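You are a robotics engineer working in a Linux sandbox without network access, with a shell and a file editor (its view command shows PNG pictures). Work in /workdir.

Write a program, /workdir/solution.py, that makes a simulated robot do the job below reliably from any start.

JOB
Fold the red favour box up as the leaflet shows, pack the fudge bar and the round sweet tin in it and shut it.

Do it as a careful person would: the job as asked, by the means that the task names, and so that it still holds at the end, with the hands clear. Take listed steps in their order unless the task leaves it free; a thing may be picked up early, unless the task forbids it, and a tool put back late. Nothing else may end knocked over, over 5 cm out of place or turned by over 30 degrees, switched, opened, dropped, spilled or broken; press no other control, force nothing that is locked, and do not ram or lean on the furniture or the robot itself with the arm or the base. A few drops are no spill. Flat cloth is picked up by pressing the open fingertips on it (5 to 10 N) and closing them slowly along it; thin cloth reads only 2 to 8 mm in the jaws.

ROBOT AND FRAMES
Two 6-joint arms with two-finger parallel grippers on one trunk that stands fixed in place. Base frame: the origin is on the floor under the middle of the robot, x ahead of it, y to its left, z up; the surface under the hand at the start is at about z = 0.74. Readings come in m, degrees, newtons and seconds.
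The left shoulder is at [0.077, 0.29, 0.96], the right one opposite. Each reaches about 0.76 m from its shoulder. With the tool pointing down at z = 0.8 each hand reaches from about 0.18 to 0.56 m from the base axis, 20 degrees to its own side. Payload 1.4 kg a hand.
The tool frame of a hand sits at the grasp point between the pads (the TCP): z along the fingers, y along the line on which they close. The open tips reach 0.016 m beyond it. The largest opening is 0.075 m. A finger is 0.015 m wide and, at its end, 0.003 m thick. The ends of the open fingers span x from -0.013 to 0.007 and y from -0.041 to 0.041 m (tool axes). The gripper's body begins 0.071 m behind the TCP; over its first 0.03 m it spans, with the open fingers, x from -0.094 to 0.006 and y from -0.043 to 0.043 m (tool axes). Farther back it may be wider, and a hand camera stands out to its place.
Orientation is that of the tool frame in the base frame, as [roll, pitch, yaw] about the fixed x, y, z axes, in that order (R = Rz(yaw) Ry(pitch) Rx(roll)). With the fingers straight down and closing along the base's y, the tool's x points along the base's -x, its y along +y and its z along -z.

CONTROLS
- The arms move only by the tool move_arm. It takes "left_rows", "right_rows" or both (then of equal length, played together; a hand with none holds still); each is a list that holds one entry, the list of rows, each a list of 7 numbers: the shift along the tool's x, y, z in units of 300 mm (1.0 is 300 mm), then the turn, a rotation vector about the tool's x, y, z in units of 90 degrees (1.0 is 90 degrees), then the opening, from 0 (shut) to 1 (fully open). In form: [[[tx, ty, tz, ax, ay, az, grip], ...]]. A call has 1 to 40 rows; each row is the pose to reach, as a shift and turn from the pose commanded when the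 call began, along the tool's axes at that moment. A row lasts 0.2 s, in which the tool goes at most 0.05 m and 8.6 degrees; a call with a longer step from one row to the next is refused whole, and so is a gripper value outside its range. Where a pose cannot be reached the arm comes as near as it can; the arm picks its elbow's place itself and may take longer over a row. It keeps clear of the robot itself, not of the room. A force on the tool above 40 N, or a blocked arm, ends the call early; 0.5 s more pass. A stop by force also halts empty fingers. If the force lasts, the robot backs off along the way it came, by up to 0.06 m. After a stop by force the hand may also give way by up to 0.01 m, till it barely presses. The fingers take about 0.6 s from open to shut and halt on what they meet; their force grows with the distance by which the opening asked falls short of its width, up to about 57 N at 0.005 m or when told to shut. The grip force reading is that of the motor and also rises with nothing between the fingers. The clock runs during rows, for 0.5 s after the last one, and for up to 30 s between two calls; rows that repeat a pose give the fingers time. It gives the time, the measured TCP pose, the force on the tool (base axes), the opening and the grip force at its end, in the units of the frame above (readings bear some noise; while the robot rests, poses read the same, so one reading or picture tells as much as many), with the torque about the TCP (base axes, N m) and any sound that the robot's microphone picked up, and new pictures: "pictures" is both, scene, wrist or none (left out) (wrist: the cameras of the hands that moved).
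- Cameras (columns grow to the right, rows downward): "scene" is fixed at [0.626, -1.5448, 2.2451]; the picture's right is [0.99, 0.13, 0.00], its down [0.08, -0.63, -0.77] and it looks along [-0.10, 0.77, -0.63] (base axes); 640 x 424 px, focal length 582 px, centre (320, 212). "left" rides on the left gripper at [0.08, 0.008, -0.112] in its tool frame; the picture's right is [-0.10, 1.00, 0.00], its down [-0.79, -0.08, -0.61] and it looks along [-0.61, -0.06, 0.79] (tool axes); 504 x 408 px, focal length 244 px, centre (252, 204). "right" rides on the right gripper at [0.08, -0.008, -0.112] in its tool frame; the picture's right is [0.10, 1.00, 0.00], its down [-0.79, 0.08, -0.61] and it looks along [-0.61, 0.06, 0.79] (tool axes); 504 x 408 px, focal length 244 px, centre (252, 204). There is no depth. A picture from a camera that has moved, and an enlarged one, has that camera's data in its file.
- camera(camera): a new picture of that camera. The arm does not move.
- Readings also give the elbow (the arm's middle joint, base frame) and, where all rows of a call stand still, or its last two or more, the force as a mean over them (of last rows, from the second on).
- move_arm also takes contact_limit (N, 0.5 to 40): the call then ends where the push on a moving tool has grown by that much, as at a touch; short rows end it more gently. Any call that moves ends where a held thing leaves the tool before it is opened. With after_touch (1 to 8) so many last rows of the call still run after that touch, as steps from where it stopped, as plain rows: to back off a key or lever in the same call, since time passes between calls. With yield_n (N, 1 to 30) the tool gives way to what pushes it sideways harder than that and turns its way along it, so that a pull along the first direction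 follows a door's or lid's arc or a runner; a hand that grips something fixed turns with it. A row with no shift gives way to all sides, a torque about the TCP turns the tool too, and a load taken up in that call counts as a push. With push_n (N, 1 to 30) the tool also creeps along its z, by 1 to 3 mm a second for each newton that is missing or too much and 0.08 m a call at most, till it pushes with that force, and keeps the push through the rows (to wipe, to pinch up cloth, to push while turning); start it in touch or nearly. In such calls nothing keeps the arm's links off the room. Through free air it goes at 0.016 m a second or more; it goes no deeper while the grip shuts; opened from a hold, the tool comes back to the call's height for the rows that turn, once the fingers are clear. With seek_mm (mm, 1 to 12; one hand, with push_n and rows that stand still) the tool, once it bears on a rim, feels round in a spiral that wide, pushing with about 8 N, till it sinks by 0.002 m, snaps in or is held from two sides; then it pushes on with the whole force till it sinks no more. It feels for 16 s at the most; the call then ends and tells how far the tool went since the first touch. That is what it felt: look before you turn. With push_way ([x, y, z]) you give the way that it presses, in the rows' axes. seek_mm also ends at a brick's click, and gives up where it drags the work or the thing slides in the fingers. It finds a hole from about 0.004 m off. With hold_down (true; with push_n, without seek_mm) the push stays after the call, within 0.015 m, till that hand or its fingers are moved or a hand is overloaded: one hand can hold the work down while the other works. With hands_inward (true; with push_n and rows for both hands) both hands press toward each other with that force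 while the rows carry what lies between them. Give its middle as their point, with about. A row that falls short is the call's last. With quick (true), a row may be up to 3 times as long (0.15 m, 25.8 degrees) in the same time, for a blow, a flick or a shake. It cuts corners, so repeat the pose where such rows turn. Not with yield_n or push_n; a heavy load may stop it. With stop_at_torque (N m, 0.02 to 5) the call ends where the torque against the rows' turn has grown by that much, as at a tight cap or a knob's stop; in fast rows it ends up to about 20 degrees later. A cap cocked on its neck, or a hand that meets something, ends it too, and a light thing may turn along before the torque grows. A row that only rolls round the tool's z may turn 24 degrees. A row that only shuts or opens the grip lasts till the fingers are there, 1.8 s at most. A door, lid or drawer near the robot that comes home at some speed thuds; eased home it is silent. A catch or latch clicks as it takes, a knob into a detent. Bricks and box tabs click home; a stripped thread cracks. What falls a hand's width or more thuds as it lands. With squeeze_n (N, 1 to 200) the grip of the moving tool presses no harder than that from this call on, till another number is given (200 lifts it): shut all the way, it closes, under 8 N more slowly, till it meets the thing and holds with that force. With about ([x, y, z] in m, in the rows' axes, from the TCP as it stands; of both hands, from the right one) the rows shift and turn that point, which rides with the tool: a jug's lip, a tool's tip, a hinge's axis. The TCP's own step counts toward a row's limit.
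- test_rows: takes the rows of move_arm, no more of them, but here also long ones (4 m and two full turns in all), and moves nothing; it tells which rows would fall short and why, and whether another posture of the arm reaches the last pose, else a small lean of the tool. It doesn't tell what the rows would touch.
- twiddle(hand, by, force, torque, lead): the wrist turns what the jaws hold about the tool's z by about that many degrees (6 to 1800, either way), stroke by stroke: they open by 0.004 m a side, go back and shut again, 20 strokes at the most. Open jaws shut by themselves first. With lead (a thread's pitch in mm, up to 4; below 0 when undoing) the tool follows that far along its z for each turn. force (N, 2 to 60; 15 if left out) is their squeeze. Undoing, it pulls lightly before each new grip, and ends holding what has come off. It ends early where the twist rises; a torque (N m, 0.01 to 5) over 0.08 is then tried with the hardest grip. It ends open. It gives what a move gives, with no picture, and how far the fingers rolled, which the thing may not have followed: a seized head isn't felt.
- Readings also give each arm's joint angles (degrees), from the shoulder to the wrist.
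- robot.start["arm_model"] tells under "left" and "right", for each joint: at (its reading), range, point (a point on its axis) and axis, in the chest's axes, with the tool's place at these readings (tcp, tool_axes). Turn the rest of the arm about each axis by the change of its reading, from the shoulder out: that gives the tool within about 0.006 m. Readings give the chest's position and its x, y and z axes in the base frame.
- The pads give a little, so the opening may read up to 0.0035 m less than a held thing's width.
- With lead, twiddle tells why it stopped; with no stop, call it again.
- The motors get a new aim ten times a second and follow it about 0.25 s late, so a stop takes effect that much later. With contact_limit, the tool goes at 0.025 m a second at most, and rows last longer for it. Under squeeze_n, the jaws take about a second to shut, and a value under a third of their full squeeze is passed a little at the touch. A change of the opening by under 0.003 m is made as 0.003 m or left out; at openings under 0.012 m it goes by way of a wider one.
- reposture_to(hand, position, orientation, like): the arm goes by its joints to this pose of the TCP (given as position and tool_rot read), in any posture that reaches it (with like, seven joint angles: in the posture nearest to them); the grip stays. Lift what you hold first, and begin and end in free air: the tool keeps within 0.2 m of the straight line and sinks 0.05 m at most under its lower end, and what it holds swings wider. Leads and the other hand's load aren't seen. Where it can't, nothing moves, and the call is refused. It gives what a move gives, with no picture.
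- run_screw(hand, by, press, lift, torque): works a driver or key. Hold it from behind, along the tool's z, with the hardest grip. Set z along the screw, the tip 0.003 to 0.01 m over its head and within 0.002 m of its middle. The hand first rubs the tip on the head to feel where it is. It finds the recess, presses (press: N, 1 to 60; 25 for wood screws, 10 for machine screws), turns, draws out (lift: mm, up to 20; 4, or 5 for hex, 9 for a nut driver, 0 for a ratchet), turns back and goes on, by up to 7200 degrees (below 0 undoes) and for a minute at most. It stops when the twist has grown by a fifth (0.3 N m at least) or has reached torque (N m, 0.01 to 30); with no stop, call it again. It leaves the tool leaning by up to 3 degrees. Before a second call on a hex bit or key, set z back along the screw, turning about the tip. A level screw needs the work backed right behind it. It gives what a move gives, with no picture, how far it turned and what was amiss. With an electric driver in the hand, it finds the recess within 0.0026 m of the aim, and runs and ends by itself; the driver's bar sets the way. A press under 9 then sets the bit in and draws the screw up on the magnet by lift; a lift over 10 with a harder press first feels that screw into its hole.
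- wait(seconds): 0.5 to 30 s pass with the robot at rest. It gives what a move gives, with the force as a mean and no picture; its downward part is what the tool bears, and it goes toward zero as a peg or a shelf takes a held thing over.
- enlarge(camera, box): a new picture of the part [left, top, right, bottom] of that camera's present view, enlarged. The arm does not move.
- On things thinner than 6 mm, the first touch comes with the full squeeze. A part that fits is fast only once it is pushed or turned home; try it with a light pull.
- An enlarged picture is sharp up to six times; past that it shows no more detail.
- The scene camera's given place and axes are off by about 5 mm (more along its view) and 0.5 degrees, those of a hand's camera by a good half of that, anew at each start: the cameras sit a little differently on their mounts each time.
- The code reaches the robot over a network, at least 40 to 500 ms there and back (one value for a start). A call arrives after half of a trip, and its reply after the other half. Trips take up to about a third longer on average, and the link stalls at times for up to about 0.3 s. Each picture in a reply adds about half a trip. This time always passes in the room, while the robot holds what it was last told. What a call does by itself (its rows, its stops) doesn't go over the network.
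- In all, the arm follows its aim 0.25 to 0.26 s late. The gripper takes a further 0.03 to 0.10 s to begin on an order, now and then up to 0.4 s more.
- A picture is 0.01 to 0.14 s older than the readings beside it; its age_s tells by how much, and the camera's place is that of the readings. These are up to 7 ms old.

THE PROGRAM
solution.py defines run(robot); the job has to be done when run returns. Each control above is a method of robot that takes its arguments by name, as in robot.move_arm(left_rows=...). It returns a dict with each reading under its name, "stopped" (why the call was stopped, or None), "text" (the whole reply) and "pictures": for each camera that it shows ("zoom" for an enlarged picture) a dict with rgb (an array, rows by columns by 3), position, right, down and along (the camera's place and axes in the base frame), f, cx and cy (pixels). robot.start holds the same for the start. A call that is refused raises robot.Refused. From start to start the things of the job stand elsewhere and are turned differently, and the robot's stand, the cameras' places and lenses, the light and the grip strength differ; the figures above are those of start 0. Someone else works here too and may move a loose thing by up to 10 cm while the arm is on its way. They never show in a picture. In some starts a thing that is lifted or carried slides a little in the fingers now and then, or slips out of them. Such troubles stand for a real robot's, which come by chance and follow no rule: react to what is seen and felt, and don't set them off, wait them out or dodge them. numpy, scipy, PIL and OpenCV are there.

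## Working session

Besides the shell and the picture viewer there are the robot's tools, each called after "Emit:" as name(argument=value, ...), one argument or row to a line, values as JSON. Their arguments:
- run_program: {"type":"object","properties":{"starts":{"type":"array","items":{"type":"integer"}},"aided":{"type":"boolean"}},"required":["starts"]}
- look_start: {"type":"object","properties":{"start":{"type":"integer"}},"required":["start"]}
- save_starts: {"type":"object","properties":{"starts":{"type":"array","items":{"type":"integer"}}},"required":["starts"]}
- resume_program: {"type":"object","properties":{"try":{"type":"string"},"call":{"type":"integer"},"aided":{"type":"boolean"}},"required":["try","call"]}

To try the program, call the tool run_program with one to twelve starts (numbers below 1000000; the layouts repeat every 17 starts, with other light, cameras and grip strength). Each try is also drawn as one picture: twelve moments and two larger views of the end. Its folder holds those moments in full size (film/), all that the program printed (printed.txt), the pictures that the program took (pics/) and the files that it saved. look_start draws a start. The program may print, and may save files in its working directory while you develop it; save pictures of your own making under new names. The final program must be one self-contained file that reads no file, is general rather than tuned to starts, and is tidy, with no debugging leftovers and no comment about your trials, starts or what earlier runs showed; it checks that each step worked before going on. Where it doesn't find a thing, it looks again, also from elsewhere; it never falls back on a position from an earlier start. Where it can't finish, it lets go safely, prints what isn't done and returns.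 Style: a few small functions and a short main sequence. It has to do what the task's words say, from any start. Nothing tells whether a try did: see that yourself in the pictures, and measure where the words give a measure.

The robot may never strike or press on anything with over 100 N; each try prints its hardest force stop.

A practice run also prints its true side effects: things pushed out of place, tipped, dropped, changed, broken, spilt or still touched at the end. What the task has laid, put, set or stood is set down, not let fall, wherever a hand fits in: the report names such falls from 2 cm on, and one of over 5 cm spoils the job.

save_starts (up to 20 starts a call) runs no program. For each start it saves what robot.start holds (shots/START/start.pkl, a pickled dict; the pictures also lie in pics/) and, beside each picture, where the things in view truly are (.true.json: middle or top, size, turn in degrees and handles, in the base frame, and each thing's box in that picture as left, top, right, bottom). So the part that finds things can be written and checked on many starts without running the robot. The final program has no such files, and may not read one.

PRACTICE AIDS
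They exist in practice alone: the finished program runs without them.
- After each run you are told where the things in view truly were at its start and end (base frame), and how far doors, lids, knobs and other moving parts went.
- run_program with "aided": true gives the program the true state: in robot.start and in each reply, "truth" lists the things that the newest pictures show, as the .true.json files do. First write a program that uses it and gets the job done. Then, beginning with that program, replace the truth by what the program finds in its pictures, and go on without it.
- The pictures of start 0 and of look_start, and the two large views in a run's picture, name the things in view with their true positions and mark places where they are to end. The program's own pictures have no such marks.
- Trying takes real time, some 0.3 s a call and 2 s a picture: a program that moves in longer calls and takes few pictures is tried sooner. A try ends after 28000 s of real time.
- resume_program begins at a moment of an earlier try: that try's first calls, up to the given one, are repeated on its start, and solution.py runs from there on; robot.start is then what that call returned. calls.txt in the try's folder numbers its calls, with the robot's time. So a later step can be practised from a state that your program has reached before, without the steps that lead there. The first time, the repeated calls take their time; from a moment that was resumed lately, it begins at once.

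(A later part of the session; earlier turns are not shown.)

```bash
cd /workdir; ls; ls src dev dev/old; wc -l src/*.py dev/*.py
```

```text
dev
pics
runs
shots
solution.py
start0
dev:
base.py
dbg.py
exp.py
go.py
harness.py
last.sh
lay.py
old
rect.py
sim.py
src
util.py
v1.py

dev/old:
cal.py
cal2.py
calres.pkl
colfit.py
colfit2.py
dry.py
e1.py
e2.py
e3.py
e4.py
e5.py
e6.py
e6b.py
e7.py
e8.py
exp_old.py
f1.py
f2.py
f3.py
f4.py
fing.py
fr.py
go.py
harness.py
kin.py
lib0.py
lib1.py
sim.py
src
t1.py
t2.py
    9 dev/base.py
   18 dev/dbg.py
  453 dev/exp.py
   23 dev/go.py
   75 dev/harness.py
   27 dev/lay.py
   12 dev/rect.py
  193 dev/sim.py
   22 dev/util.py
   20 dev/v1.py
  852 total
wc: 'src/*.py': No such file or directory
```

```bash
cd /workdir; cat src/a_geom.py
```

```text
cat: src/a_geom.py: No such file or directory
```

```bash
cd /workdir; cat src/b_vision.py
```

```text
cat: src/b_vision.py: No such file or directory
```

```bash
cd /workdir; cat src/c_motion.py
```

```text
cat: src/c_motion.py: No such file or directory
```

```bash
cd /workdir/dev; cat src/a_geom.py
```

```text
"""Fold the red favour box as its leaflet shows, pack the fudge and the tin, and shut it.

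Lengths are in metres and angles in degrees. Poses are 4 x 4 matrices. The box frame lies in the
middle of the floor panel, with x to the box's right, y toward the lid and z up.
"""
import re
from collections import namedtuple

import cv2
import numpy as np
from numpy.linalg import inv, norm
from scipy import ndimage
from scipy.spatial.distance import cdist
from scipy.spatial.transform import Rotation

TABLE = 0.74
CARD = 0.0028
TIP = 0.016
JAWS = 0.075
X, Y, Z = np.eye(3)
RANDOM = np.random.default_rng(0)


class Failed(Exception):
    """A step did not work."""


# ---------------------------------------------------------------- poses

def sin(angle):
    return np.sin(np.radians(angle))


def cos(angle):
    return np.cos(np.radians(angle))


def bearing(y, x):
    return np.degrees(np.arctan2(y, x))


def unit(v):
    return v / (norm(v, axis=-1, keepdims=True) + 1e-12)


def pose(place=(0, 0, 0), turn=(0, 0, 0)):
    """The pose, or array of poses, with this place and this rotation vector."""
    T = np.zeros((*np.broadcast(place, turn).shape[:-1], 4, 4)) + np.eye(4)
    if np.any(turn):
        T[..., :3, :3] = Rotation.from_rotvec(np.radians(turn)).as_matrix()
    T[..., :3, 3] = place
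    return T


def spin(axis, angle):
    """The pose, or array of poses, that turns about this axis."""
    K = np.zeros((4, 4))
    K[:3, :3] = [(0, -axis[2], axis[1]), (axis[2], 0, -axis[0]), (-axis[1], axis[0], 0)]
    return np.eye(4) + np.multiply.outer(sin(angle), K) + np.multiply.outer(1 - cos(angle), K @ K)


def turn_of(T):
    return Rotation.from_matrix(T[:3, :3]).as_rotvec(degrees=True)


def apply(T, points):
    """Carry a point, or an array of points, by a pose or by each of an array of poses."""
    shift = T[..., :3, 3] if np.ndim(points) == 1 else T[..., None, :3, 3]
    return np.asarray(points) @ np.swapaxes(T[..., :3, :3], -1, -2) + shift


def blend(A, B, share):
    T = A @ pose(turn=share * turn_of(inv(A) @ B))
    T[:3, 3] += share * (B - A)[:3, 3]
    return T


def hand_at(place, along, camera, point=(0, 0, TIP)):
    """The tool pose that has `point` at `place`, the fingers `along` and the camera on that side."""
    z = unit(np.array(along, float))
    y = unit(np.cross(z, camera))
    T = np.eye(4)
    T[:3, :3] = np.stack([np.cross(y, z), y, z], 1)
    T[:3, 3] = place - T[:3, :3] @ point
    return T


# ---------------------------------------------------------------- the arms' geometry

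LINK_SHIFTS = [pose((x, 0, z)) for x, z in ((0, 0), (0.02, 0), (0, 0.264), (-0.06, 0.245), (0, 0.074), (0, 0))]
LINK_AXES = np.array([Z, Y, Y, Y, X, Z])
WRIST = np.array([-0.044, 0, -0.1663])
MASSES = np.array([0, 1.47, 0.98, 0.47, 0.4, 0.7])
CENTRES = np.array([(0, 0, 0), (0, 0, 0.132), (-0.054, 0, 0.122), (0.05, 0, 0.06), (0, 0, 0), (0, 0, 0.07)])
LOWEST = np.array([-140, -85, 20, -87, -87, -117])
HIGHEST = np.array([140, 115, 173, 87, 87, 117])
FOOT = {"left": np.array([0.06, 0.3, 0.96]), "right": np.array([0.06, -0.3, 0.96])}


def link_poses(hand, joints):
    """The poses of the six joints and of the tool."""
    poses = [pose(FOOT[hand])]
    for shift, axis, angle in zip(LINK_SHIFTS, LINK_AXES, np.moveaxis(joints, -1, 0)):
        poses.append(poses[-1] @ shift @ spin(axis, angle))
    return np.stack(poses[1:] + [poses[-1] @ pose(-WRIST)], -3)


def joint_torques(links, point, force):
    """What a force on this point does about each joint."""
    axes = (links[..., :6, :3, :3] @ LINK_AXES[..., None])[..., 0]
    return (np.cross(point[..., None, :] - links[..., :6, :3, 3], force) * axes).sum(-1)


def joints_for(hand, T):
    """The joint angles that put the tool at T; out of reach the arm is left stretched."""
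    x, y, z = np.moveaxis(apply(T, WRIST) - FOOT[hand], -1, 0)
    swing = bearing(y, x)
    R = spin(Z, -swing) @ T
    pitch = (bearing(R[..., 0, 2], R[..., 2, 2]) + 30) % 360 - 30
    lean, roll = bearing(-R[..., 1, 2], np.hypot(R[..., 1, 0], R[..., 1, 1])), bearing(R[..., 1, 0], R[..., 1, 1])
    out, up = np.hypot(x, y) - 0.02 - 0.074 * sin(pitch), z - 0.074 * cos(pitch)
    upper, fore = 0.264, np.hypot(0.06, 0.245)
    bend = np.degrees(np.arccos(np.clip((out**2 + up**2 - upper**2 - fore**2) / (2 * upper * fore), -1, 1)))
    shoulder = bearing(out, up) - bearing(fore * sin(bend), upper + fore * cos(bend))
    elbow = bend + bearing(0.06, 0.245)
    return np.stack([swing, shoulder, elbow, pitch - shoulder - elbow, lean, roll], -1)


def true_links(hand, joints, errors):
    """Where the links are at these motor angles, given the errors of the foot, the joints and their sag."""
    links = link_poses(hand, joints)
    centres = (links[..., :6, :3, :3] @ CENTRES[..., None])[..., 0] + links[..., :6, :3, 3]
    load = MASSES @ np.tril(joint_torques(links[..., None, :, :, :], centres, -9.81 * Z))
    links = link_poses(hand, joints + errors[..., 6:12] + errors[..., 12:18] * load)
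    return pose(FOOT[hand] + errors[..., :3], errors[..., 3:6])[..., None, :, :] @ pose(-FOOT[hand]) @ links


def hull_balls():
    """Balls that cover an arm: the link of each, how it moves with the jaws, its centre and its radius."""
    rods = [(1, 0, (0, 0, 150, 42), (0, 0, 264, 42)), (2, 0, (-60, 0, 40, 38), (-60, 0, 245, 38)),
            (3, 0, (-45, 0, 10, 34), (-60, 0, 74, 34)), (4, 0, (0, 0, -10, 33), (0, 0, 55, 33)),
            (6, 0, (0, 0, -112, 13), (60, 0, -112, 13)), (6, 0, (85, -4, -120, 26), (85, 4, -120, 26))]
    rods += [(6, 0, (x, -29, -86, 16), (x, 29, -86, 16)) for x in (-8, -44, -80)]
    finger = [((3.5, 1, 9, 2.3), (3, 3, -10, 3.3)), ((-7, 1, 10, 2.3), (-25, 3, -10, 3.3)),
              ((2, 4, -16, 4), (-3, 10, -45, 9)), ((-30, 4, -16, 4), (-55, 10, -47, 9)),
              ((-9, 3, -10, 3.3), (-28, 10, -45, 9)), ((-4, 10, -60, 10), (-85, 10, -60, 10))]
    rods += [(6, side, *np.multiply(ends, (1, side, 1, 1))) for side in (1, -1) for ends in finger]
    balls = np.array([(link, side, *ball / 1000) for link, side, a, b in rods
                      for ball in np.linspace(a, b, 2 + int(1.1 * norm(np.subtract(a, b)) / (a[3] + b[3])))])
    return balls[:, 0].astype(int), balls[:, 1], balls[:, 2:5], balls[:, 5]


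BALL_LINK, BALL_SIDE, BALL_CENTRE, BALL_RADIUS = hull_balls()
BALL_BERTH = np.where(BALL_LINK < 4, 0.024, 0.009)
BALL_MARGIN = np.where(BALL_SIDE, 0.2 * norm(BALL_CENTRE - TIP * Z, axis=1) - 0.001, 0.02).clip(max=0.02)


def hull(links, width):
    links = links[..., BALL_LINK, :3, :]
    return (links[..., :3] @ (BALL_CENTRE + np.outer(BALL_SIDE * width / 2, Y))[..., None])[..., 0] + links[..., 3]


# ---------------------------------------------------------------- the box's geometry

Panel = namedtuple("Panel", "parent hinge outline")


def cut_panel(parent, at, outward, outline):
    """A panel of the flat blank (mm). Its hinge frame has x along the crease and y out over the panel."""
    y = np.array([*outward, 0.0])
    hinge = pose(np.array([*at, 0]) / 1000)
    hinge[:3, :2] = np.stack([np.cross(y, Z), y], 1)
    corners = cv2.convexHull(np.float32(outline))[:, 0] / 1000
    return Panel(parent, hinge, np.c_[corners, np.zeros(len(corners))])


def cut_blank():
    def across(*half):
        return [(side * x, y) for x, y in half for side in (1, -1)]

    panels = {
        "floor": cut_panel(None, (0, 0), (0, 1), across((108.2, -66.5), (108.2, 66.5))),
        "front wall": cut_panel("floor", (0, -66.5), (0, -1), across((106.3, -66.5), (106.3, -131.4))),
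        "back wall": cut_panel("floor", (0, 66.5), (0, 1), across((106.3, 66.5), (106.3, 131.4))),
        "lid": cut_panel("back wall", (0, 131.4), (0, 1), across((97.3, 131.4), (97.3, 260.7))),
        "tuck flap": cut_panel("lid", (0, 260.7), (0, 1), across(
            (92.5, 260.7), (92.5, 298), (89.6, 309), (81.5, 317), (70.5, 320))),
    }
    ear = [(105, 70), (163.5, 70), (167.4, 74), (167.4, 113), (142.6, 126.7), (105, 129.2)]
    wing = [(97, 134.5), (107, 136.2), (115, 140), (124, 146.6), (136, 160.2), (153, 188.6), (153, 235), (97, 254.6)]
    for side, sign in (("right", 1), ("left", -1)):
        for name, parent, at, outline in (
                ("front ear", "front wall", (105, -66.5), [(x, -y) for x, y in ear]),
                ("back ear", "back wall", (105, 66.5), ear),
                ("outer wall", "floor", (108.2, 0), [(108.2, 68), (173.3, 68), (173.3, -68), (108.2, -68)]),
                ("wall top", f"{side} outer wall", (173.3, 0), [(173.3, 63.7), (180.2, 63.7), (180.2, -63.7), (173.3, -63.7)]),
                ("inner wall", f"{side} wall top", (180.2, 0), [(180.2, 63.7), (243.5, 60.6), (243.5, -60.6), (180.2, -63.7)]),
                ("lid wing", "lid", (97, 131.4), wing)):
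            panels[f"{side} {name}"] = cut_panel(parent, (sign * at[0], at[1]), (sign, 0), np.array(outline) * (sign, 1))
    return panels


PANELS = cut_blank()
CREASES = list(PANELS)[1:]


def panel_poses(floor, angles):
    """For each panel, the pose that carries it from the flat blank to where it is."""
    poses = {"floor": floor}
    for name, angle in zip(CREASES, angles):
        parent, hinge, _ = PANELS[name]
        poses[name] = poses[parent] @ hinge @ spin(X, angle) @ inv(hinge)
    return poses
```

```bash
cd /workdir/dev; cat src/b_vision.py
```

```text
# ---------------------------------------------------------------- seeing the box

FLOOR, ANGLES = slice(0, 6), slice(6, 22)
ERRORS = {"left": slice(22, 40), "right": slice(40, 58)}
JITTER = {"left": slice(58, 64), "right": slice(64, 70)}
MOUNT = {"left": slice(70, 76), "right": slice(76, 82), "scene": slice(82, 88)}
ERROR_SPREAD = np.r_[0.01, 0.005, 0.004, 0.4, 0.7, 0.3, [0.4] * 3, [2.5] * 3, 0.001, 0.05, 0.1, 0.4, 0.6, 0.001]
JITTER_SPREAD = np.repeat([0.0006, 0.13], 3)
MOUNT_SPREAD = np.repeat([0.003, 0.25], 3)
FINGER_OUTLINE = np.array([(7, 19, -43.3), (6.5, 7.5, -14.9), (6.1, 2.4, 13.3), (4.7, 2.2, 16), (3.6, 0.2, 16),
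                           (-11.1, -0.1, 7.8), (-45.3, 1.6, -33.1)]) / 1000
BEAM_BALLS = np.linspace((0.09, -0.45, 0.88), (0.09, 0.45, 0.88), 25)


def dots_along(corners, spacing):
    """Evenly spaced points on a polyline, and its direction at each."""
    dots = [(a + (b - a) * (i + 0.5) / n, unit(b - a)) for a, b in zip(corners, corners[1:])
            for n in [max(1, round(norm(b - a) / spacing))] for i in range(n)]
    return np.array(dots).transpose(1, 0, 2)


def beside(name, points):
    """How far these points of the flat blank lie outside a panel's outline."""
    outline = PANELS[name].outline
    out = unit((np.roll(outline, -1, 0) - outline) @ spin(Z, 90)[:3, :3])
    return (out @ np.swapaxes(points, -1, -2) - (outline * out).sum(1)[:, None]).max(-2)


def rim_of(name):
    """Points round a panel, the rim's direction at each, and whether it is a cut edge rather than a crease."""
    outline = PANELS[name].outline
    points, along = dots_along(np.r_[outline, outline[:1]], 0.008)
    joined = [other for other in PANELS if name == PANELS[other].parent or other == PANELS[name].parent]
    return points, along, np.all([beside(other, points + 0.001 * np.cross(along, Z)) > 0 for other in joined], 0)


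RIMS = {name: rim_of(name) for name in PANELS}
RIM_PANEL = np.concatenate([[name] * len(rim[0]) for name, rim in RIMS.items()])
RIM_CUT = np.concatenate([rim[2] for rim in RIMS.values()])
FINGER_RIM = dots_along(FINGER_OUTLINE, 0.005)


def redness(rgb):
    r, g, b = np.moveaxis(rgb.astype(np.float32), -1, 0)
    return (r - g - np.maximum(g - b, 0)) / (r + g + 20)


def sample(image, pixels):
    """The image's values at a two-dimensional array of pixels; NaN outside it."""
    return cv2.remap(np.float32(image), np.float32(pixels), None, cv2.INTER_LINEAR, borderValue=(np.nan,) * 3)


def box_rims(poses):
    """For panel poses in a camera's frame: points round the faces it sees, their directions and the faces' normals."""
    rims = []
    for name, T in poses.items():
        points, along, _ = RIMS[name]
        face = -np.sign((T[..., :3, 3] * T[..., :3, 2]).sum(-1))[..., None, None]
        normal = face * T[..., None, :3, 2] + 0 * points
        rims.append((apply(T, points) + normal * CARD / 2, face * (apply(T, along) - T[..., None, :3, 3]), normal))
    return [np.concatenate(part, -2) for part in zip(*rims)]


def cast_on_box(poses, rays):
    """How far along each ray the box lies, and whether it is red there: the lid's outside is not."""
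    depth, red = np.full(rays.shape[:-1], np.inf), np.zeros(rays.shape[:-1], bool)
    for name, T in poses.items():
        eye, way = inv(T)[..., None, :3, 3], rays @ T[..., :3, :3]
        far = -eye[..., 2] / (way[..., 2] + 1e-12)
        hit = (far > 0) & (far < depth) & (beside(name, eye + way * far[..., None]) < 0)
        depth, red = np.where(hit, far, depth), np.where(hit, (name != "lid") | (eye[..., 2] > 0), red)
    return depth, red


def edge_offsets(strength, steps):
    """Where each row of edge strengths peaks, and whether it has a clear peak."""
    strength = np.nan_to_num(strength).clip(0)
    peak = (strength * (1 - 0.5 * abs(steps) / abs(steps).max())).argmax(1)
    weight = strength**2 * (abs(np.arange(len(steps)) - peak[:, None]) <= 3)
    return weight @ steps / (weight.sum(1) + 1e-9), weight.max(1) > 6**2


class View:
    """A picture, with the motor angles and jaw widths of both arms when it was taken."""

    def __init__(self, camera, picture, arms):
        self.camera, self.arms = camera, arms
        self.rgb, self.focal = picture["rgb"], picture["f"]
        self.centre = np.array([picture["cx"], picture["cy"]]) - 0.5
        self.red = redness(cv2.GaussianBlur(self.rgb, (0, 0), 0.7)) > 0.2
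        soft = cv2.GaussianBlur(np.float32(self.red), (0, 0), 1.5)
        outward = bearing(*np.gradient(-soft))
        border = self.red & ~ndimage.binary_erosion(self.red, border_value=1) & (soft > 0.4)
        self.to_border = np.array([cv2.distanceTransform(np.uint8(~border | (cos(outward - way) < cos(25))), cv2.DIST_L2, 3)
                                   for way in range(0, 360, 20)])
        self.cover = np.full(self.red.shape, np.inf, np.float32)

    def project(self, points):
        return points[..., :2] / np.maximum(points[..., 2:], 0.005) * self.focal + self.centre

    def rays(self, pixels):
        return np.concatenate([(pixels - self.centre) / self.focal, np.ones_like(pixels[..., :1])], -1)

    def index(self, pixels):
        return tuple((pixels[..., 1 - i] + 0.5).clip(0, self.red.shape[i] - 1).astype(int) for i in (0, 1))

    def shows(self, points):
        """Whether these points (camera frame) are in the picture and not behind the robot."""
        return (points[..., 2] > 0.04) & (points[..., 2] < self.cover[self.index(self.project(points))])

    def draw_robot(self, balls, radii):
        self.cover[:] = np.inf
        for i in np.argsort(-balls[:, 2]):
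            if balls[i, 2] > radii[i] + 0.01:
                size = self.focal * radii[i] * norm(balls[i]) / balls[i, 2]**2
                cv2.circle(self.cover, self.project(balls[i]).astype(int).tolist(), int(min(size, 150)), balls[i, 2], -1)
        cv2.rectangle(self.cover, (0, 0), self.red.shape[::-1], 0, 8)

    def edges(self, points, along):
        """The pixels of these rim points and the way out of the rim at each."""
        pixels = self.project(points)
        return pixels, unit(self.project(points + 0.001 * along) - pixels) @ np.array([[0, 1], [-1, 0]])

    def due(self, poses):
        """The rim points that have to show as a border of red, and those of them that have red again beyond."""
        points, along, normal = box_rims(poses)
        pixels, out = self.edges(points, along)
        cut = ((self.project(points - normal * CARD) - pixels) * out).sum(-1)
        beyond, red_beyond = cast_on_box(poses, self.rays(pixels + (5 + cut.clip(0))[..., None] * out))
        within, red_within = cast_on_box(poses, self.rays(pixels + (cut - 2)[..., None] * out))
        plain = (np.minimum(within, beyond) > points[..., 2] - 0.008) & red_within & self.shows(points)
        return plain & (~red_beyond | RIM_CUT & (cut > 1.2)), red_beyond

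    def support(self, points, along, tolerance):
        """How well the picture bears out each rim point, from 1 down to -1."""
        pixels, out = self.edges(points, along)
        reach = np.maximum(self.focal * tolerance / points[..., 2].clip(0.04), 2)
        way = np.round(bearing(out[..., 1], out[..., 0]) / 20).astype(int) % 18
        miss = self.to_border[(way, *self.index(pixels))].clip(max=1e4) / reach
        filled = self.red[self.index(pixels - reach[..., None] * out)]
        return self.shows(points) * ((1 - miss**2).clip(-0.5) - 0.5 * ~filled)

    def match(self, pixels, out, red_beyond, reach):
        """Look within `reach` pixels of each rim point of the box, and then of the fingers, for the real edge."""
        steps, n = np.arange(-reach - 6, reach + 6.1, 0.5), len(red_beyond)
        rgb = sample(self.rgb, pixels[:, None] + steps[:, None] * out[:, None])
        red, level, chroma = redness(rgb), rgb[..., 0], rgb[..., 0] - rgb[..., 1]

        def at(values, shift):
            return values[:, 12 + shift:values.shape[1] - 12 + shift]

        leaves_card = (at(red, -4) > 0.2) & (at(level, 12) > 0.3 * at(level, -4))
        leaves_card[:n] &= red_beyond[:, None] | (at(red, 12)[:n] < 0.12)
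        leaves_finger = (at(red, -5) < 0.2) & (at(level, 4) > 1.6 * at(level, -4))
        strength = np.r_[((at(chroma, -1) - at(chroma, 1)) * leaves_card)[:n],
                         ((at(level, 1) - at(level, -1)) * leaves_finger)[n:]]
        return edge_offsets(strength, steps[12:-12])


def floor_pose(state):
    return pose(state[..., :3]) @ spin(Z, state[..., 5]) @ spin(Y, state[..., 4]) @ spin(X, state[..., 3])


class Tracker:
    """A Kalman filter for the box's pose, its crease angles and the errors of the arms and the cameras.

    It is fed with the edges of the box and of the fingers in the pictures.
    """

    def __init__(self, mounts):
        self.mounts, self.state = mounts, np.zeros(88)
        self.doubt = np.diag(np.r_[[1] * 22, ERROR_SPREAD, ERROR_SPREAD, JITTER_SPREAD, JITTER_SPREAD,
                                   MOUNT_SPREAD, MOUNT_SPREAD, 2.5 * MOUNT_SPREAD]**2)

    def links(self, hand, joints):
        return true_links(hand, joints, self.state[ERRORS[hand]])

    def reset(self, index, spread, value=None):
        """Forget what was known of these entries of the state."""
        index = np.arange(len(self.state))[index]
        self.doubt[index] = self.doubt[:, index] = 0
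        self.doubt[index, index] = np.square(spread)
        if value is not None:
            self.state[index] = value

    def mount(self, view, state):
        return self.mounts[view.camera] @ pose(*np.split(state[..., MOUNT[view.camera]], 2, -1))

    def camera(self, view, state):
        if view.camera == "scene":
            return self.mount(view, state)
        tool = true_links(view.camera, view.arms[view.camera][0], state[..., ERRORS[view.camera]])[..., -1, :, :]
        return tool @ pose(*np.split(state[..., JITTER[view.camera]], 2, -1)) @ self.mount(view, state)

    def hide_robot(self, view):
        balls = [hull(self.links(hand, joints), width) for hand, (joints, width) in view.arms.items()]
        radii = [BALL_RADIUS + (0.003 if hand == view.camera else 0.01) for hand in view.arms]
        view.draw_robot(apply(inv(self.camera(view, self.state)), np.vstack([*balls, BEAM_BALLS])),
                        np.hstack([*radii, np.full(len(BEAM_BALLS), 0.065)]))

    def panels_seen(self, view, state):
        return panel_poses(inv(self.camera(view, state)) @ floor_pose(state), state[..., ANGLES].T)

    def edges(self, view, state):
        """The pixels of the rims of the box and of the fingers, and the way out at each."""
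        rims, T = [box_rims(self.panels_seen(view, state))[:2]], inv(self.mount(view, state))
        if view.camera != "scene" and view.arms[view.camera][1] > 0.07:
            for side in (1, -1):
                rims.append((apply(T, (FINGER_RIM[0] + view.arms[view.camera][1] / 2 * Y) * (1, side, 1)),
                             apply(T, side * FINGER_RIM[1] * (1, side, 1)) - T[..., None, :3, 3]))
        return view.edges(*(np.concatenate(part, -2) for part in zip(*rims)))

    def search(self, views, state, far, turn):
        """The state with the box slid, by up to `far` and `turn`, to where it fits the pictures best."""
        rims = []
        for view in views:
            poses = self.panels_seen(view, state)
            points, along = (part[view.due(poses)[0]][::2] for part in box_rims(poses)[:2])
            rims.append((view, inv(self.camera(view, state)), apply(inv(poses["floor"]), points), along @ poses["floor"][:3, :3]))

        def scores(states, tolerance):
            return sum(view.support(apply(T, points), apply(T, along) - T[:, None, :3, 3], tolerance).sum(1)
                       for view, eye, points, along in rims for T in [eye @ floor_pose(states)])

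        best, spread = state[None], np.array([far, far, turn])
        for tolerance in [t for t in (0.03, 0.015, 0.008) if t < far] + [0.004]:
            count = int(np.clip(3 * np.prod(2 * spread / tolerance) / 300, 400, 40000))
            states = best[np.arange(count) % len(best)]
            states[len(best):, [0, 1, 5]] += RANDOM.uniform(-spread, spread, (count - len(best), 3))
            ranks = np.argsort(-np.concatenate([scores(part, tolerance) for part in np.array_split(states, count // 400)]), kind="stable")
            best, spread = states[ranks[:8]], tolerance * np.array([0.8, 0.8, 250])
        return best[0]

    def scan(self, views, state, crease):
        """The state with this crease at the angle that fits the pictures best."""
        index = ANGLES.start + CREASES.index(crease)
        change = np.r_[0, np.arange(0, 125, 3) - state[index]]
        states = state + np.outer(change, np.eye(len(state))[index])
        score = -np.minimum((change / 8)**2, 5)
        for view in views:
            poses = self.panels_seen(view, states)
            score += (view.support(*box_rims(poses)[:2], 0.004) * view.due(poses)[0]).sum(1)
        return states[score.argmax()]

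    def measure(self, view, state, reach):
        """The edges' offsets from where they are due, their slopes by the state, and the rim points due and found."""
        due, red_beyond = view.due(self.panels_seen(view, state))
        pixels, out = self.edges(view, state + 1e-5 * np.eye(len(state) + 1, len(state), -1))
        offset, seen = view.match(pixels[0], out[0], red_beyond, reach)
        seen[:len(due)] &= due
        slopes = ((pixels[1:, seen] - pixels[0, seen]) * out[0, seen]).sum(2).T / 1e-5
        return offset[seen], slopes, due[None], (seen & (abs(offset) < 2))[None, :len(due)]

    def fit(self, views, guess, reaches):
        """The state near `guess` that fits the pictures, its covariance, and the rim points due and found in each."""
        state, prior = guess, inv(self.doubt)
        for reach in reaches:
            offset, J, due, found = map(np.concatenate, zip(*(self.measure(view, state, reach) for view in views)))
            step = np.zeros(len(state))
            for _ in range(4):
                weight = 1 / (1 + (reach / 4)**2 + 3 * (offset - J @ step)**2)
                doubt = inv(prior + J.T * weight @ J)
                step = doubt @ (J.T @ (weight * offset) + prior @ (guess - state))
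            state = state + step
        return state, doubt, due, found
```

```bash
cd /workdir/dev; cat src/c_motion.py
```

```text
# ---------------------------------------------------------------- moving the arms

STIFFNESS = np.array([400, 400, 400, 22, 15, 15])
SLACK = np.array([0.05, 0.25, 0.2, 0.5, 0.55, 0.5])
BEAM = np.array([(-0.2, -0.49, 0.82), (0.15, 0.49, 0.93)])
JOINT_MARGIN = np.array([20, 20, 20, 20, 35, 15])
NO_FORCE = np.zeros(3)


def distance_to_panel(name, T, points):
    points, outline = apply(inv(T), points), PANELS[name].outline
    out = unit(np.cross(np.roll(outline, -1, 0) - outline, Z))
    beside = (out @ points.T - (outline * out).sum(1)[:, None]).max(0).clip(0)
    return np.hypot(beside, points[:, 2]) - CARD / 2


ATTITUDES = np.array([spin(Z, side) @ spin(Y, 180 - tilt) @ spin(Z, roll + side) for tilt in range(0, 100, 12)
                      for side in np.arange(0, 360, 360 / max(1, round(30 * sin(tilt)))) for roll in range(0, 360, 20)])
Step = namedtuple("Step", "poses panels force jaws held", defaults=(NO_FORCE, 0, None))


def tips_at(place, attitudes=ATTITUDES):
    """Tool poses that have the fingertips' middle at this place."""
    return pose(place) @ attitudes @ pose(-TIP * Z)


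def closing_along(axis):
    """The attitudes that have the tool's y, along which the jaws close, on this axis."""
    along = np.cross(axis, Z + 0.01 * X)
    return hand_at((0, 0, 0), along, np.cross(axis, along), (0, 0, 0)) @ spin(Y, np.arange(0, 360, 4))


class Arm:
    """One arm. It takes true tool poses and allows for its errors, its joints' friction and their softness."""

    def __init__(self, rig, hand):
        self.rig, self.hand = rig, hand
        self.jaws = self.width
        self.restart(self.reading())

    def restart(self, command):
        self.command, self.aim = command, joints_for(self.hand, command)
        self.slack, self.preload = np.zeros(6), np.zeros(6)

    def reading(self):
        readings = self.rig.readings
        turn = Rotation.from_euler("xyz", readings[self.hand + "_tool_rot"], degrees=True)
        return pose(readings[self.hand + "_position"], turn.as_rotvec(degrees=True))

    @property
    def width(self):
        return self.rig.readings[self.hand + "_gripper_width"]

    @property
    def joints(self):
        return joints_for(self.hand, self.reading())

    @property
    def tool(self):
        return self.rig.tracker.tool(self.hand, self.joints)

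    @property
    def goal(self):
        return self.rig.tracker.tool(self.hand, self.aim)

    def solve(self, T):
        """The motor angles at which the tool is truly at T."""
        joints = joints_for(self.hand, T)
        for _ in range(4):
            offset = inv(self.rig.tracker.tool(self.hand, joints)) @ link_poses(self.hand, joints)[-1]
            joints = joints_for(self.hand, T @ offset)
        return joints

    def move(self, poses, force=NO_FORCE, jaws=None, point=(0, 0, TIP), pace=0.02, **options):
        """Go through the poses in straight lines, leaning on `point` of the tool with `force`.

        Force, jaws and point are given once or for each pose.
        """
        n = len(poses)
        rows, before = [], self.goal
        for T, push, width, at in zip(poses, np.broadcast_to(force, (n, 3)),
                                      np.broadcast_to(self.jaws if jaws is None else jaws, n), np.broadcast_to(point, (n, 3))):
            preload = np.degrees(joint_torques(link_poses(self.hand, self.solve(T)), apply(T, at), push) / STIFFNESS)
            way = max(norm((T - before)[:3, 3]), 0.003 * abs(self.solve(T) - self.solve(before)).max())
            for share in np.linspace(0, 1, 2 + int(way / pace))[1:]:
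                rows.append((self.solve(blend(before, T, share)), self.preload + share * (preload - self.preload),
                             self.jaws + share * (width - self.jaws)))
            before, self.preload, self.jaws = T, preload, width
        self.follow(rows, **options)

    def trim(self):
        """Make up for what the joints fell short of their aim."""
        miss = self.aim - self.joints
        self.preload = self.preload + miss
        self.slack = np.clip(self.slack + 2 * miss, -SLACK, SLACK)
        self.follow([(self.aim, self.preload, self.jaws)])

    def follow(self, rows, **options):
        """Run rows of joint angles, joint preload and jaw width."""
        steps = [(self.command, 0)]
        for joints, preload, width in rows:
            self.slack, self.aim = np.clip(self.slack + 4 * (joints - self.aim), -SLACK, SLACK), joints
            A, B = steps[-1][0], link_poses(self.hand, np.clip(joints + self.slack + preload, LOWEST, HIGHEST))[-1]
            parts = 1 + int(max(norm((B - A)[:3, 3]) / 0.048, norm(turn_of(inv(A) @ B)) / 8.3))
            steps += [(blend(A, B, (i + 1) / parts), width) for i in range(parts)]
        del steps[0]
        while steps:
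            rows = [np.r_[D[:3, 3] / 0.3, turn_of(D) / 90, np.clip(width / JAWS, 0, 1)].tolist()
                    for T, width in steps[:40] for D in [inv(self.command) @ T]]
            reply = self.rig.call("move_arm", **{self.hand + "_rows": [rows]}, **options)
            lost = re.search(r"row (\d+).*left the tool", reply["text"])
            if lost:
                self.command, steps = self.reading(), steps[min(int(lost[1]), len(steps) - 1):]
            elif reply["stopped"] or "approached as far" in reply["text"]:
                self.restart(self.reading())
                raise Failed(f"the {self.hand} hand was stopped on its way")
            else:
                self.command, steps = steps[len(rows) - 1][0], steps[len(rows):]

    def shift(self, by, **options):
        self.move([pose(by) @ self.goal], **options)

    def gaps(self, links, width, panels):
        """How far each ball of this arm is from the card, and from the other arm, the table and the robot's beam."""
        other, big = self.rig.other(self), BALL_RADIUS > 0.005
        others = hull(self.rig.tracker.links(other.hand, other.joints), other.width)[big]
        balls = hull(links, width).reshape(-1, 3)
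        card = [distance_to_panel(name, T, balls) for name, T in panels.items()]
        hard = [(cdist(balls, others) - (BALL_RADIUS + BALL_BERTH)[big]).min(1) - np.resize(BALL_BERTH, len(balls)), norm(balls - balls.clip(*BEAM), axis=1),
                balls[:, 2] - TABLE]
        return np.reshape([np.min(card, 0), np.min(hard, 0)], (2, -1, len(BALL_RADIUS))) - BALL_RADIUS

    def strain(self, step):
        """The joint angles for each pose of a step, and its costs: in the joints, near card and near hard things."""
        poses = pose(-0.003 * unit(step.force) * (not step.held)) @ step.poses
        joints = joints_for(self.hand, poses)
        links = link_poses(self.hand, joints)
        give = np.degrees(joint_torques(links, apply(poses, TIP * Z), step.force) / STIFFNESS)
        motors = joints + give - self.rig.tracker.state[ERRORS[self.hand]][6:12]
        room = (np.minimum(motors - LOWEST, HIGHEST - motors) / JOINT_MARGIN).min(1)
        costs = np.zeros((3, len(joints)))
        costs[0] = np.where(room > 0, 60 * (1 - room).clip(0)**4 + (give**2).sum(1) / 30, 1e4)
        gaps = self.gaps(links[room > 0], max(step.jaws, CARD), step.panels)
        if step.held is not None:
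            gaps[0][:, BALL_SIDE != 0] += BALL_MARGIN[BALL_SIDE != 0]
        costs[1:, room > 0] = [[30], [300]] * ((BALL_MARGIN - gaps) / (BALL_MARGIN + 0.002)).max(2).clip(0)**4
        return joints, costs

    def plan(self, steps):
        """Choose one pose of each step so that the arm is at ease all the way and turns little."""
        total, before, trail = np.zeros(1), self.aim[None], []
        for step in steps:
            joints, costs = self.strain(step)
            good = np.sort(np.argsort(costs.sum(0))[:500])
            turn = cdist(joints[good], before, "sqeuclidean") / (25 if trail else 150)**2
            ways = total + turn + turn**2 / 2
            if step.held:
                ways[~np.eye(len(good), dtype=bool)] = np.inf
            total, before = ways.min(1) + costs.sum(0)[good], joints[good]
            trail.append((step.poses[good], costs.T[good], ways.argmin(1)))
        best, chosen = total.argmin(), []
        for poses, costs, source in reversed(trail):
            chosen.insert(0, (poses[best], costs[best]))
            best = source[best]
        return [np.array(column) for column in zip(*chosen)]

    def room(self, joints, width):
        """How far each ball is from anything, at each of these motor angles."""
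        return self.gaps(self.rig.tracker.links(self.hand, joints), width, self.rig.panels()).min(0)

    def sweep_of(self, joints, turns):
        """How far the fastest part of the arm goes for these turns of its joints."""
        a, b = (hull(link_poses(self.hand, joints + share * turns), 0) for share in (0, 0.01))
        return 100 * norm(b - a, axis=-1).max(-1)

    def line(self, a, b, spacing):
        return np.linspace(a, b, 2 + int(self.sweep_of((a + b) / 2, b - a) / spacing))[1:]

    def escape(self, joints, width):
        """Small steps that lead from these motor angles away from everything near."""
        way, turn = [joints], np.zeros(6)
        while len(way) < 16:
            turns = turn + RANDOM.normal(0, (0.3, 0.5, 0.7, 1.2, 1.2, 2), (80, 6))
            turns *= 0.008 / self.sweep_of(way[-1], turns)[:, None]
            options = np.r_[way[-1:], np.clip(way[-1] + turns, LOWEST, HIGHEST)]
            room = self.room(options, width)
            best = np.exp(-room / 0.006).sum(1).argmin()
            if best == 0 or room[0].min() > 0.03:
                break
            turn = options[best] - way[-1]
            way.append(options[best])
        return way

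    def route(self, a, b, width):
        """A short way through free air between two sets of motor angles."""
        least = min(0.025, self.room(np.array([a, b]), width).min() - 0.003)

        def near(joints):
            shift = RANDOM.normal((0, 0, 0.06), 0.07)
            return np.clip(joints_for(self.hand, pose(shift) @ link_poses(self.hand, joints)[-1]), LOWEST, HIGHEST)

        def through(stops, spacing):
            return np.concatenate([self.line(*ends, spacing) for ends in zip([a, *stops], [*stops, b])])

        for count in (1, 60, 600):
            ways = [[]] + [[near(a + RANDOM.random(6) * (b - a))] for _ in range(count)]
            ways += [[near(a), near(b)] for _ in range(count)]
            for stops in sorted(ways[:1] if count == 1 else ways, key=lambda stops: len(through(stops, 0.02))):
                if all(self.room(through(stops, spacing), width).min() > least for spacing in (0.08, 0.015)):
                    return through(stops, 0.04)
        raise Failed(f"there is no free way for the {self.hand} hand")

    def travel(self, T, jaws=JAWS):
        """Go to T through free air."""
        end = self.solve(T)
        if (end < LOWEST).any() or (end > HIGHEST).any():
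            raise Failed(f"the {self.hand} hand cannot reach its place")
        leave, arrive = self.escape(self.aim, self.jaws), self.escape(end, jaws)
        way = [(joints, self.jaws) for joints in leave[::-2][::-1]]
        way += [(joints, jaws) for joints in [*self.route(leave[-1], arrive[-1], jaws), *arrive[::-2], end]]
        self.jaws, self.preload = jaws, np.zeros(6)
        self.follow([(joints, self.preload, width) for joints, width in way])

    def synchronise(self):
        """Tell the robot the present pose outright, so that rows count from a known command."""
        T = self.reading()
        self.rig.call("reposture_to", hand=self.hand, position=T[:3, 3].tolist(),
                      orientation=list(self.rig.readings[self.hand + "_tool_rot"]))
        self.restart(T)

    def shoot(self):
        picture = self.rig.call("camera", camera=self.hand)["pictures"][self.hand]
        return Shot(self.hand, self.joints, self.width, picture["rgb"], picture["f"], centre_of(picture))


def centre_of(picture):
    return np.array([picture["cx"], picture["cy"]]) - 0.5


def camera_of(picture):
    axes = Rotation.from_matrix(np.stack([picture["right"], picture["down"], picture["along"]], 1))
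    return pose(picture["position"], axes.as_rotvec(degrees=True))


class Rig:
    """The robot with its two arms and what it knows of the box."""

    def __init__(self, robot):
        self.robot, self.readings = robot, dict(robot.start)
        self.left, self.right = self.arms = Arm(self, "left"), Arm(self, "right")
        self.tracker = Tracker({arm.hand: inv(arm.reading()) @ camera_of(robot.start["pictures"][arm.hand])
                                for arm in self.arms})

    def call(self, control, **arguments):
        reply = getattr(self.robot, control)(**arguments)
        self.readings.update(reply)
        return reply

    def other(self, arm):
        return self.right if arm is self.left else self.left

    def panels(self, angles=None, moved=np.eye(4)):
        """The poses of the panels as they are, or as they would be with some creases at other angles."""
        return panel_poses(moved @ self.box, [(angles or {}).get(name, self.tracker.angle(name)) for name in CREASES])

    @property
    def box(self):
        return self.tracker.box()

    def hinge(self, crease):
        """The crease's frame: x along it, y over the unfolded panel, z the way that it folds."""
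        return self.panels()[PANELS[crease].parent] @ PANELS[crease].hinge
```

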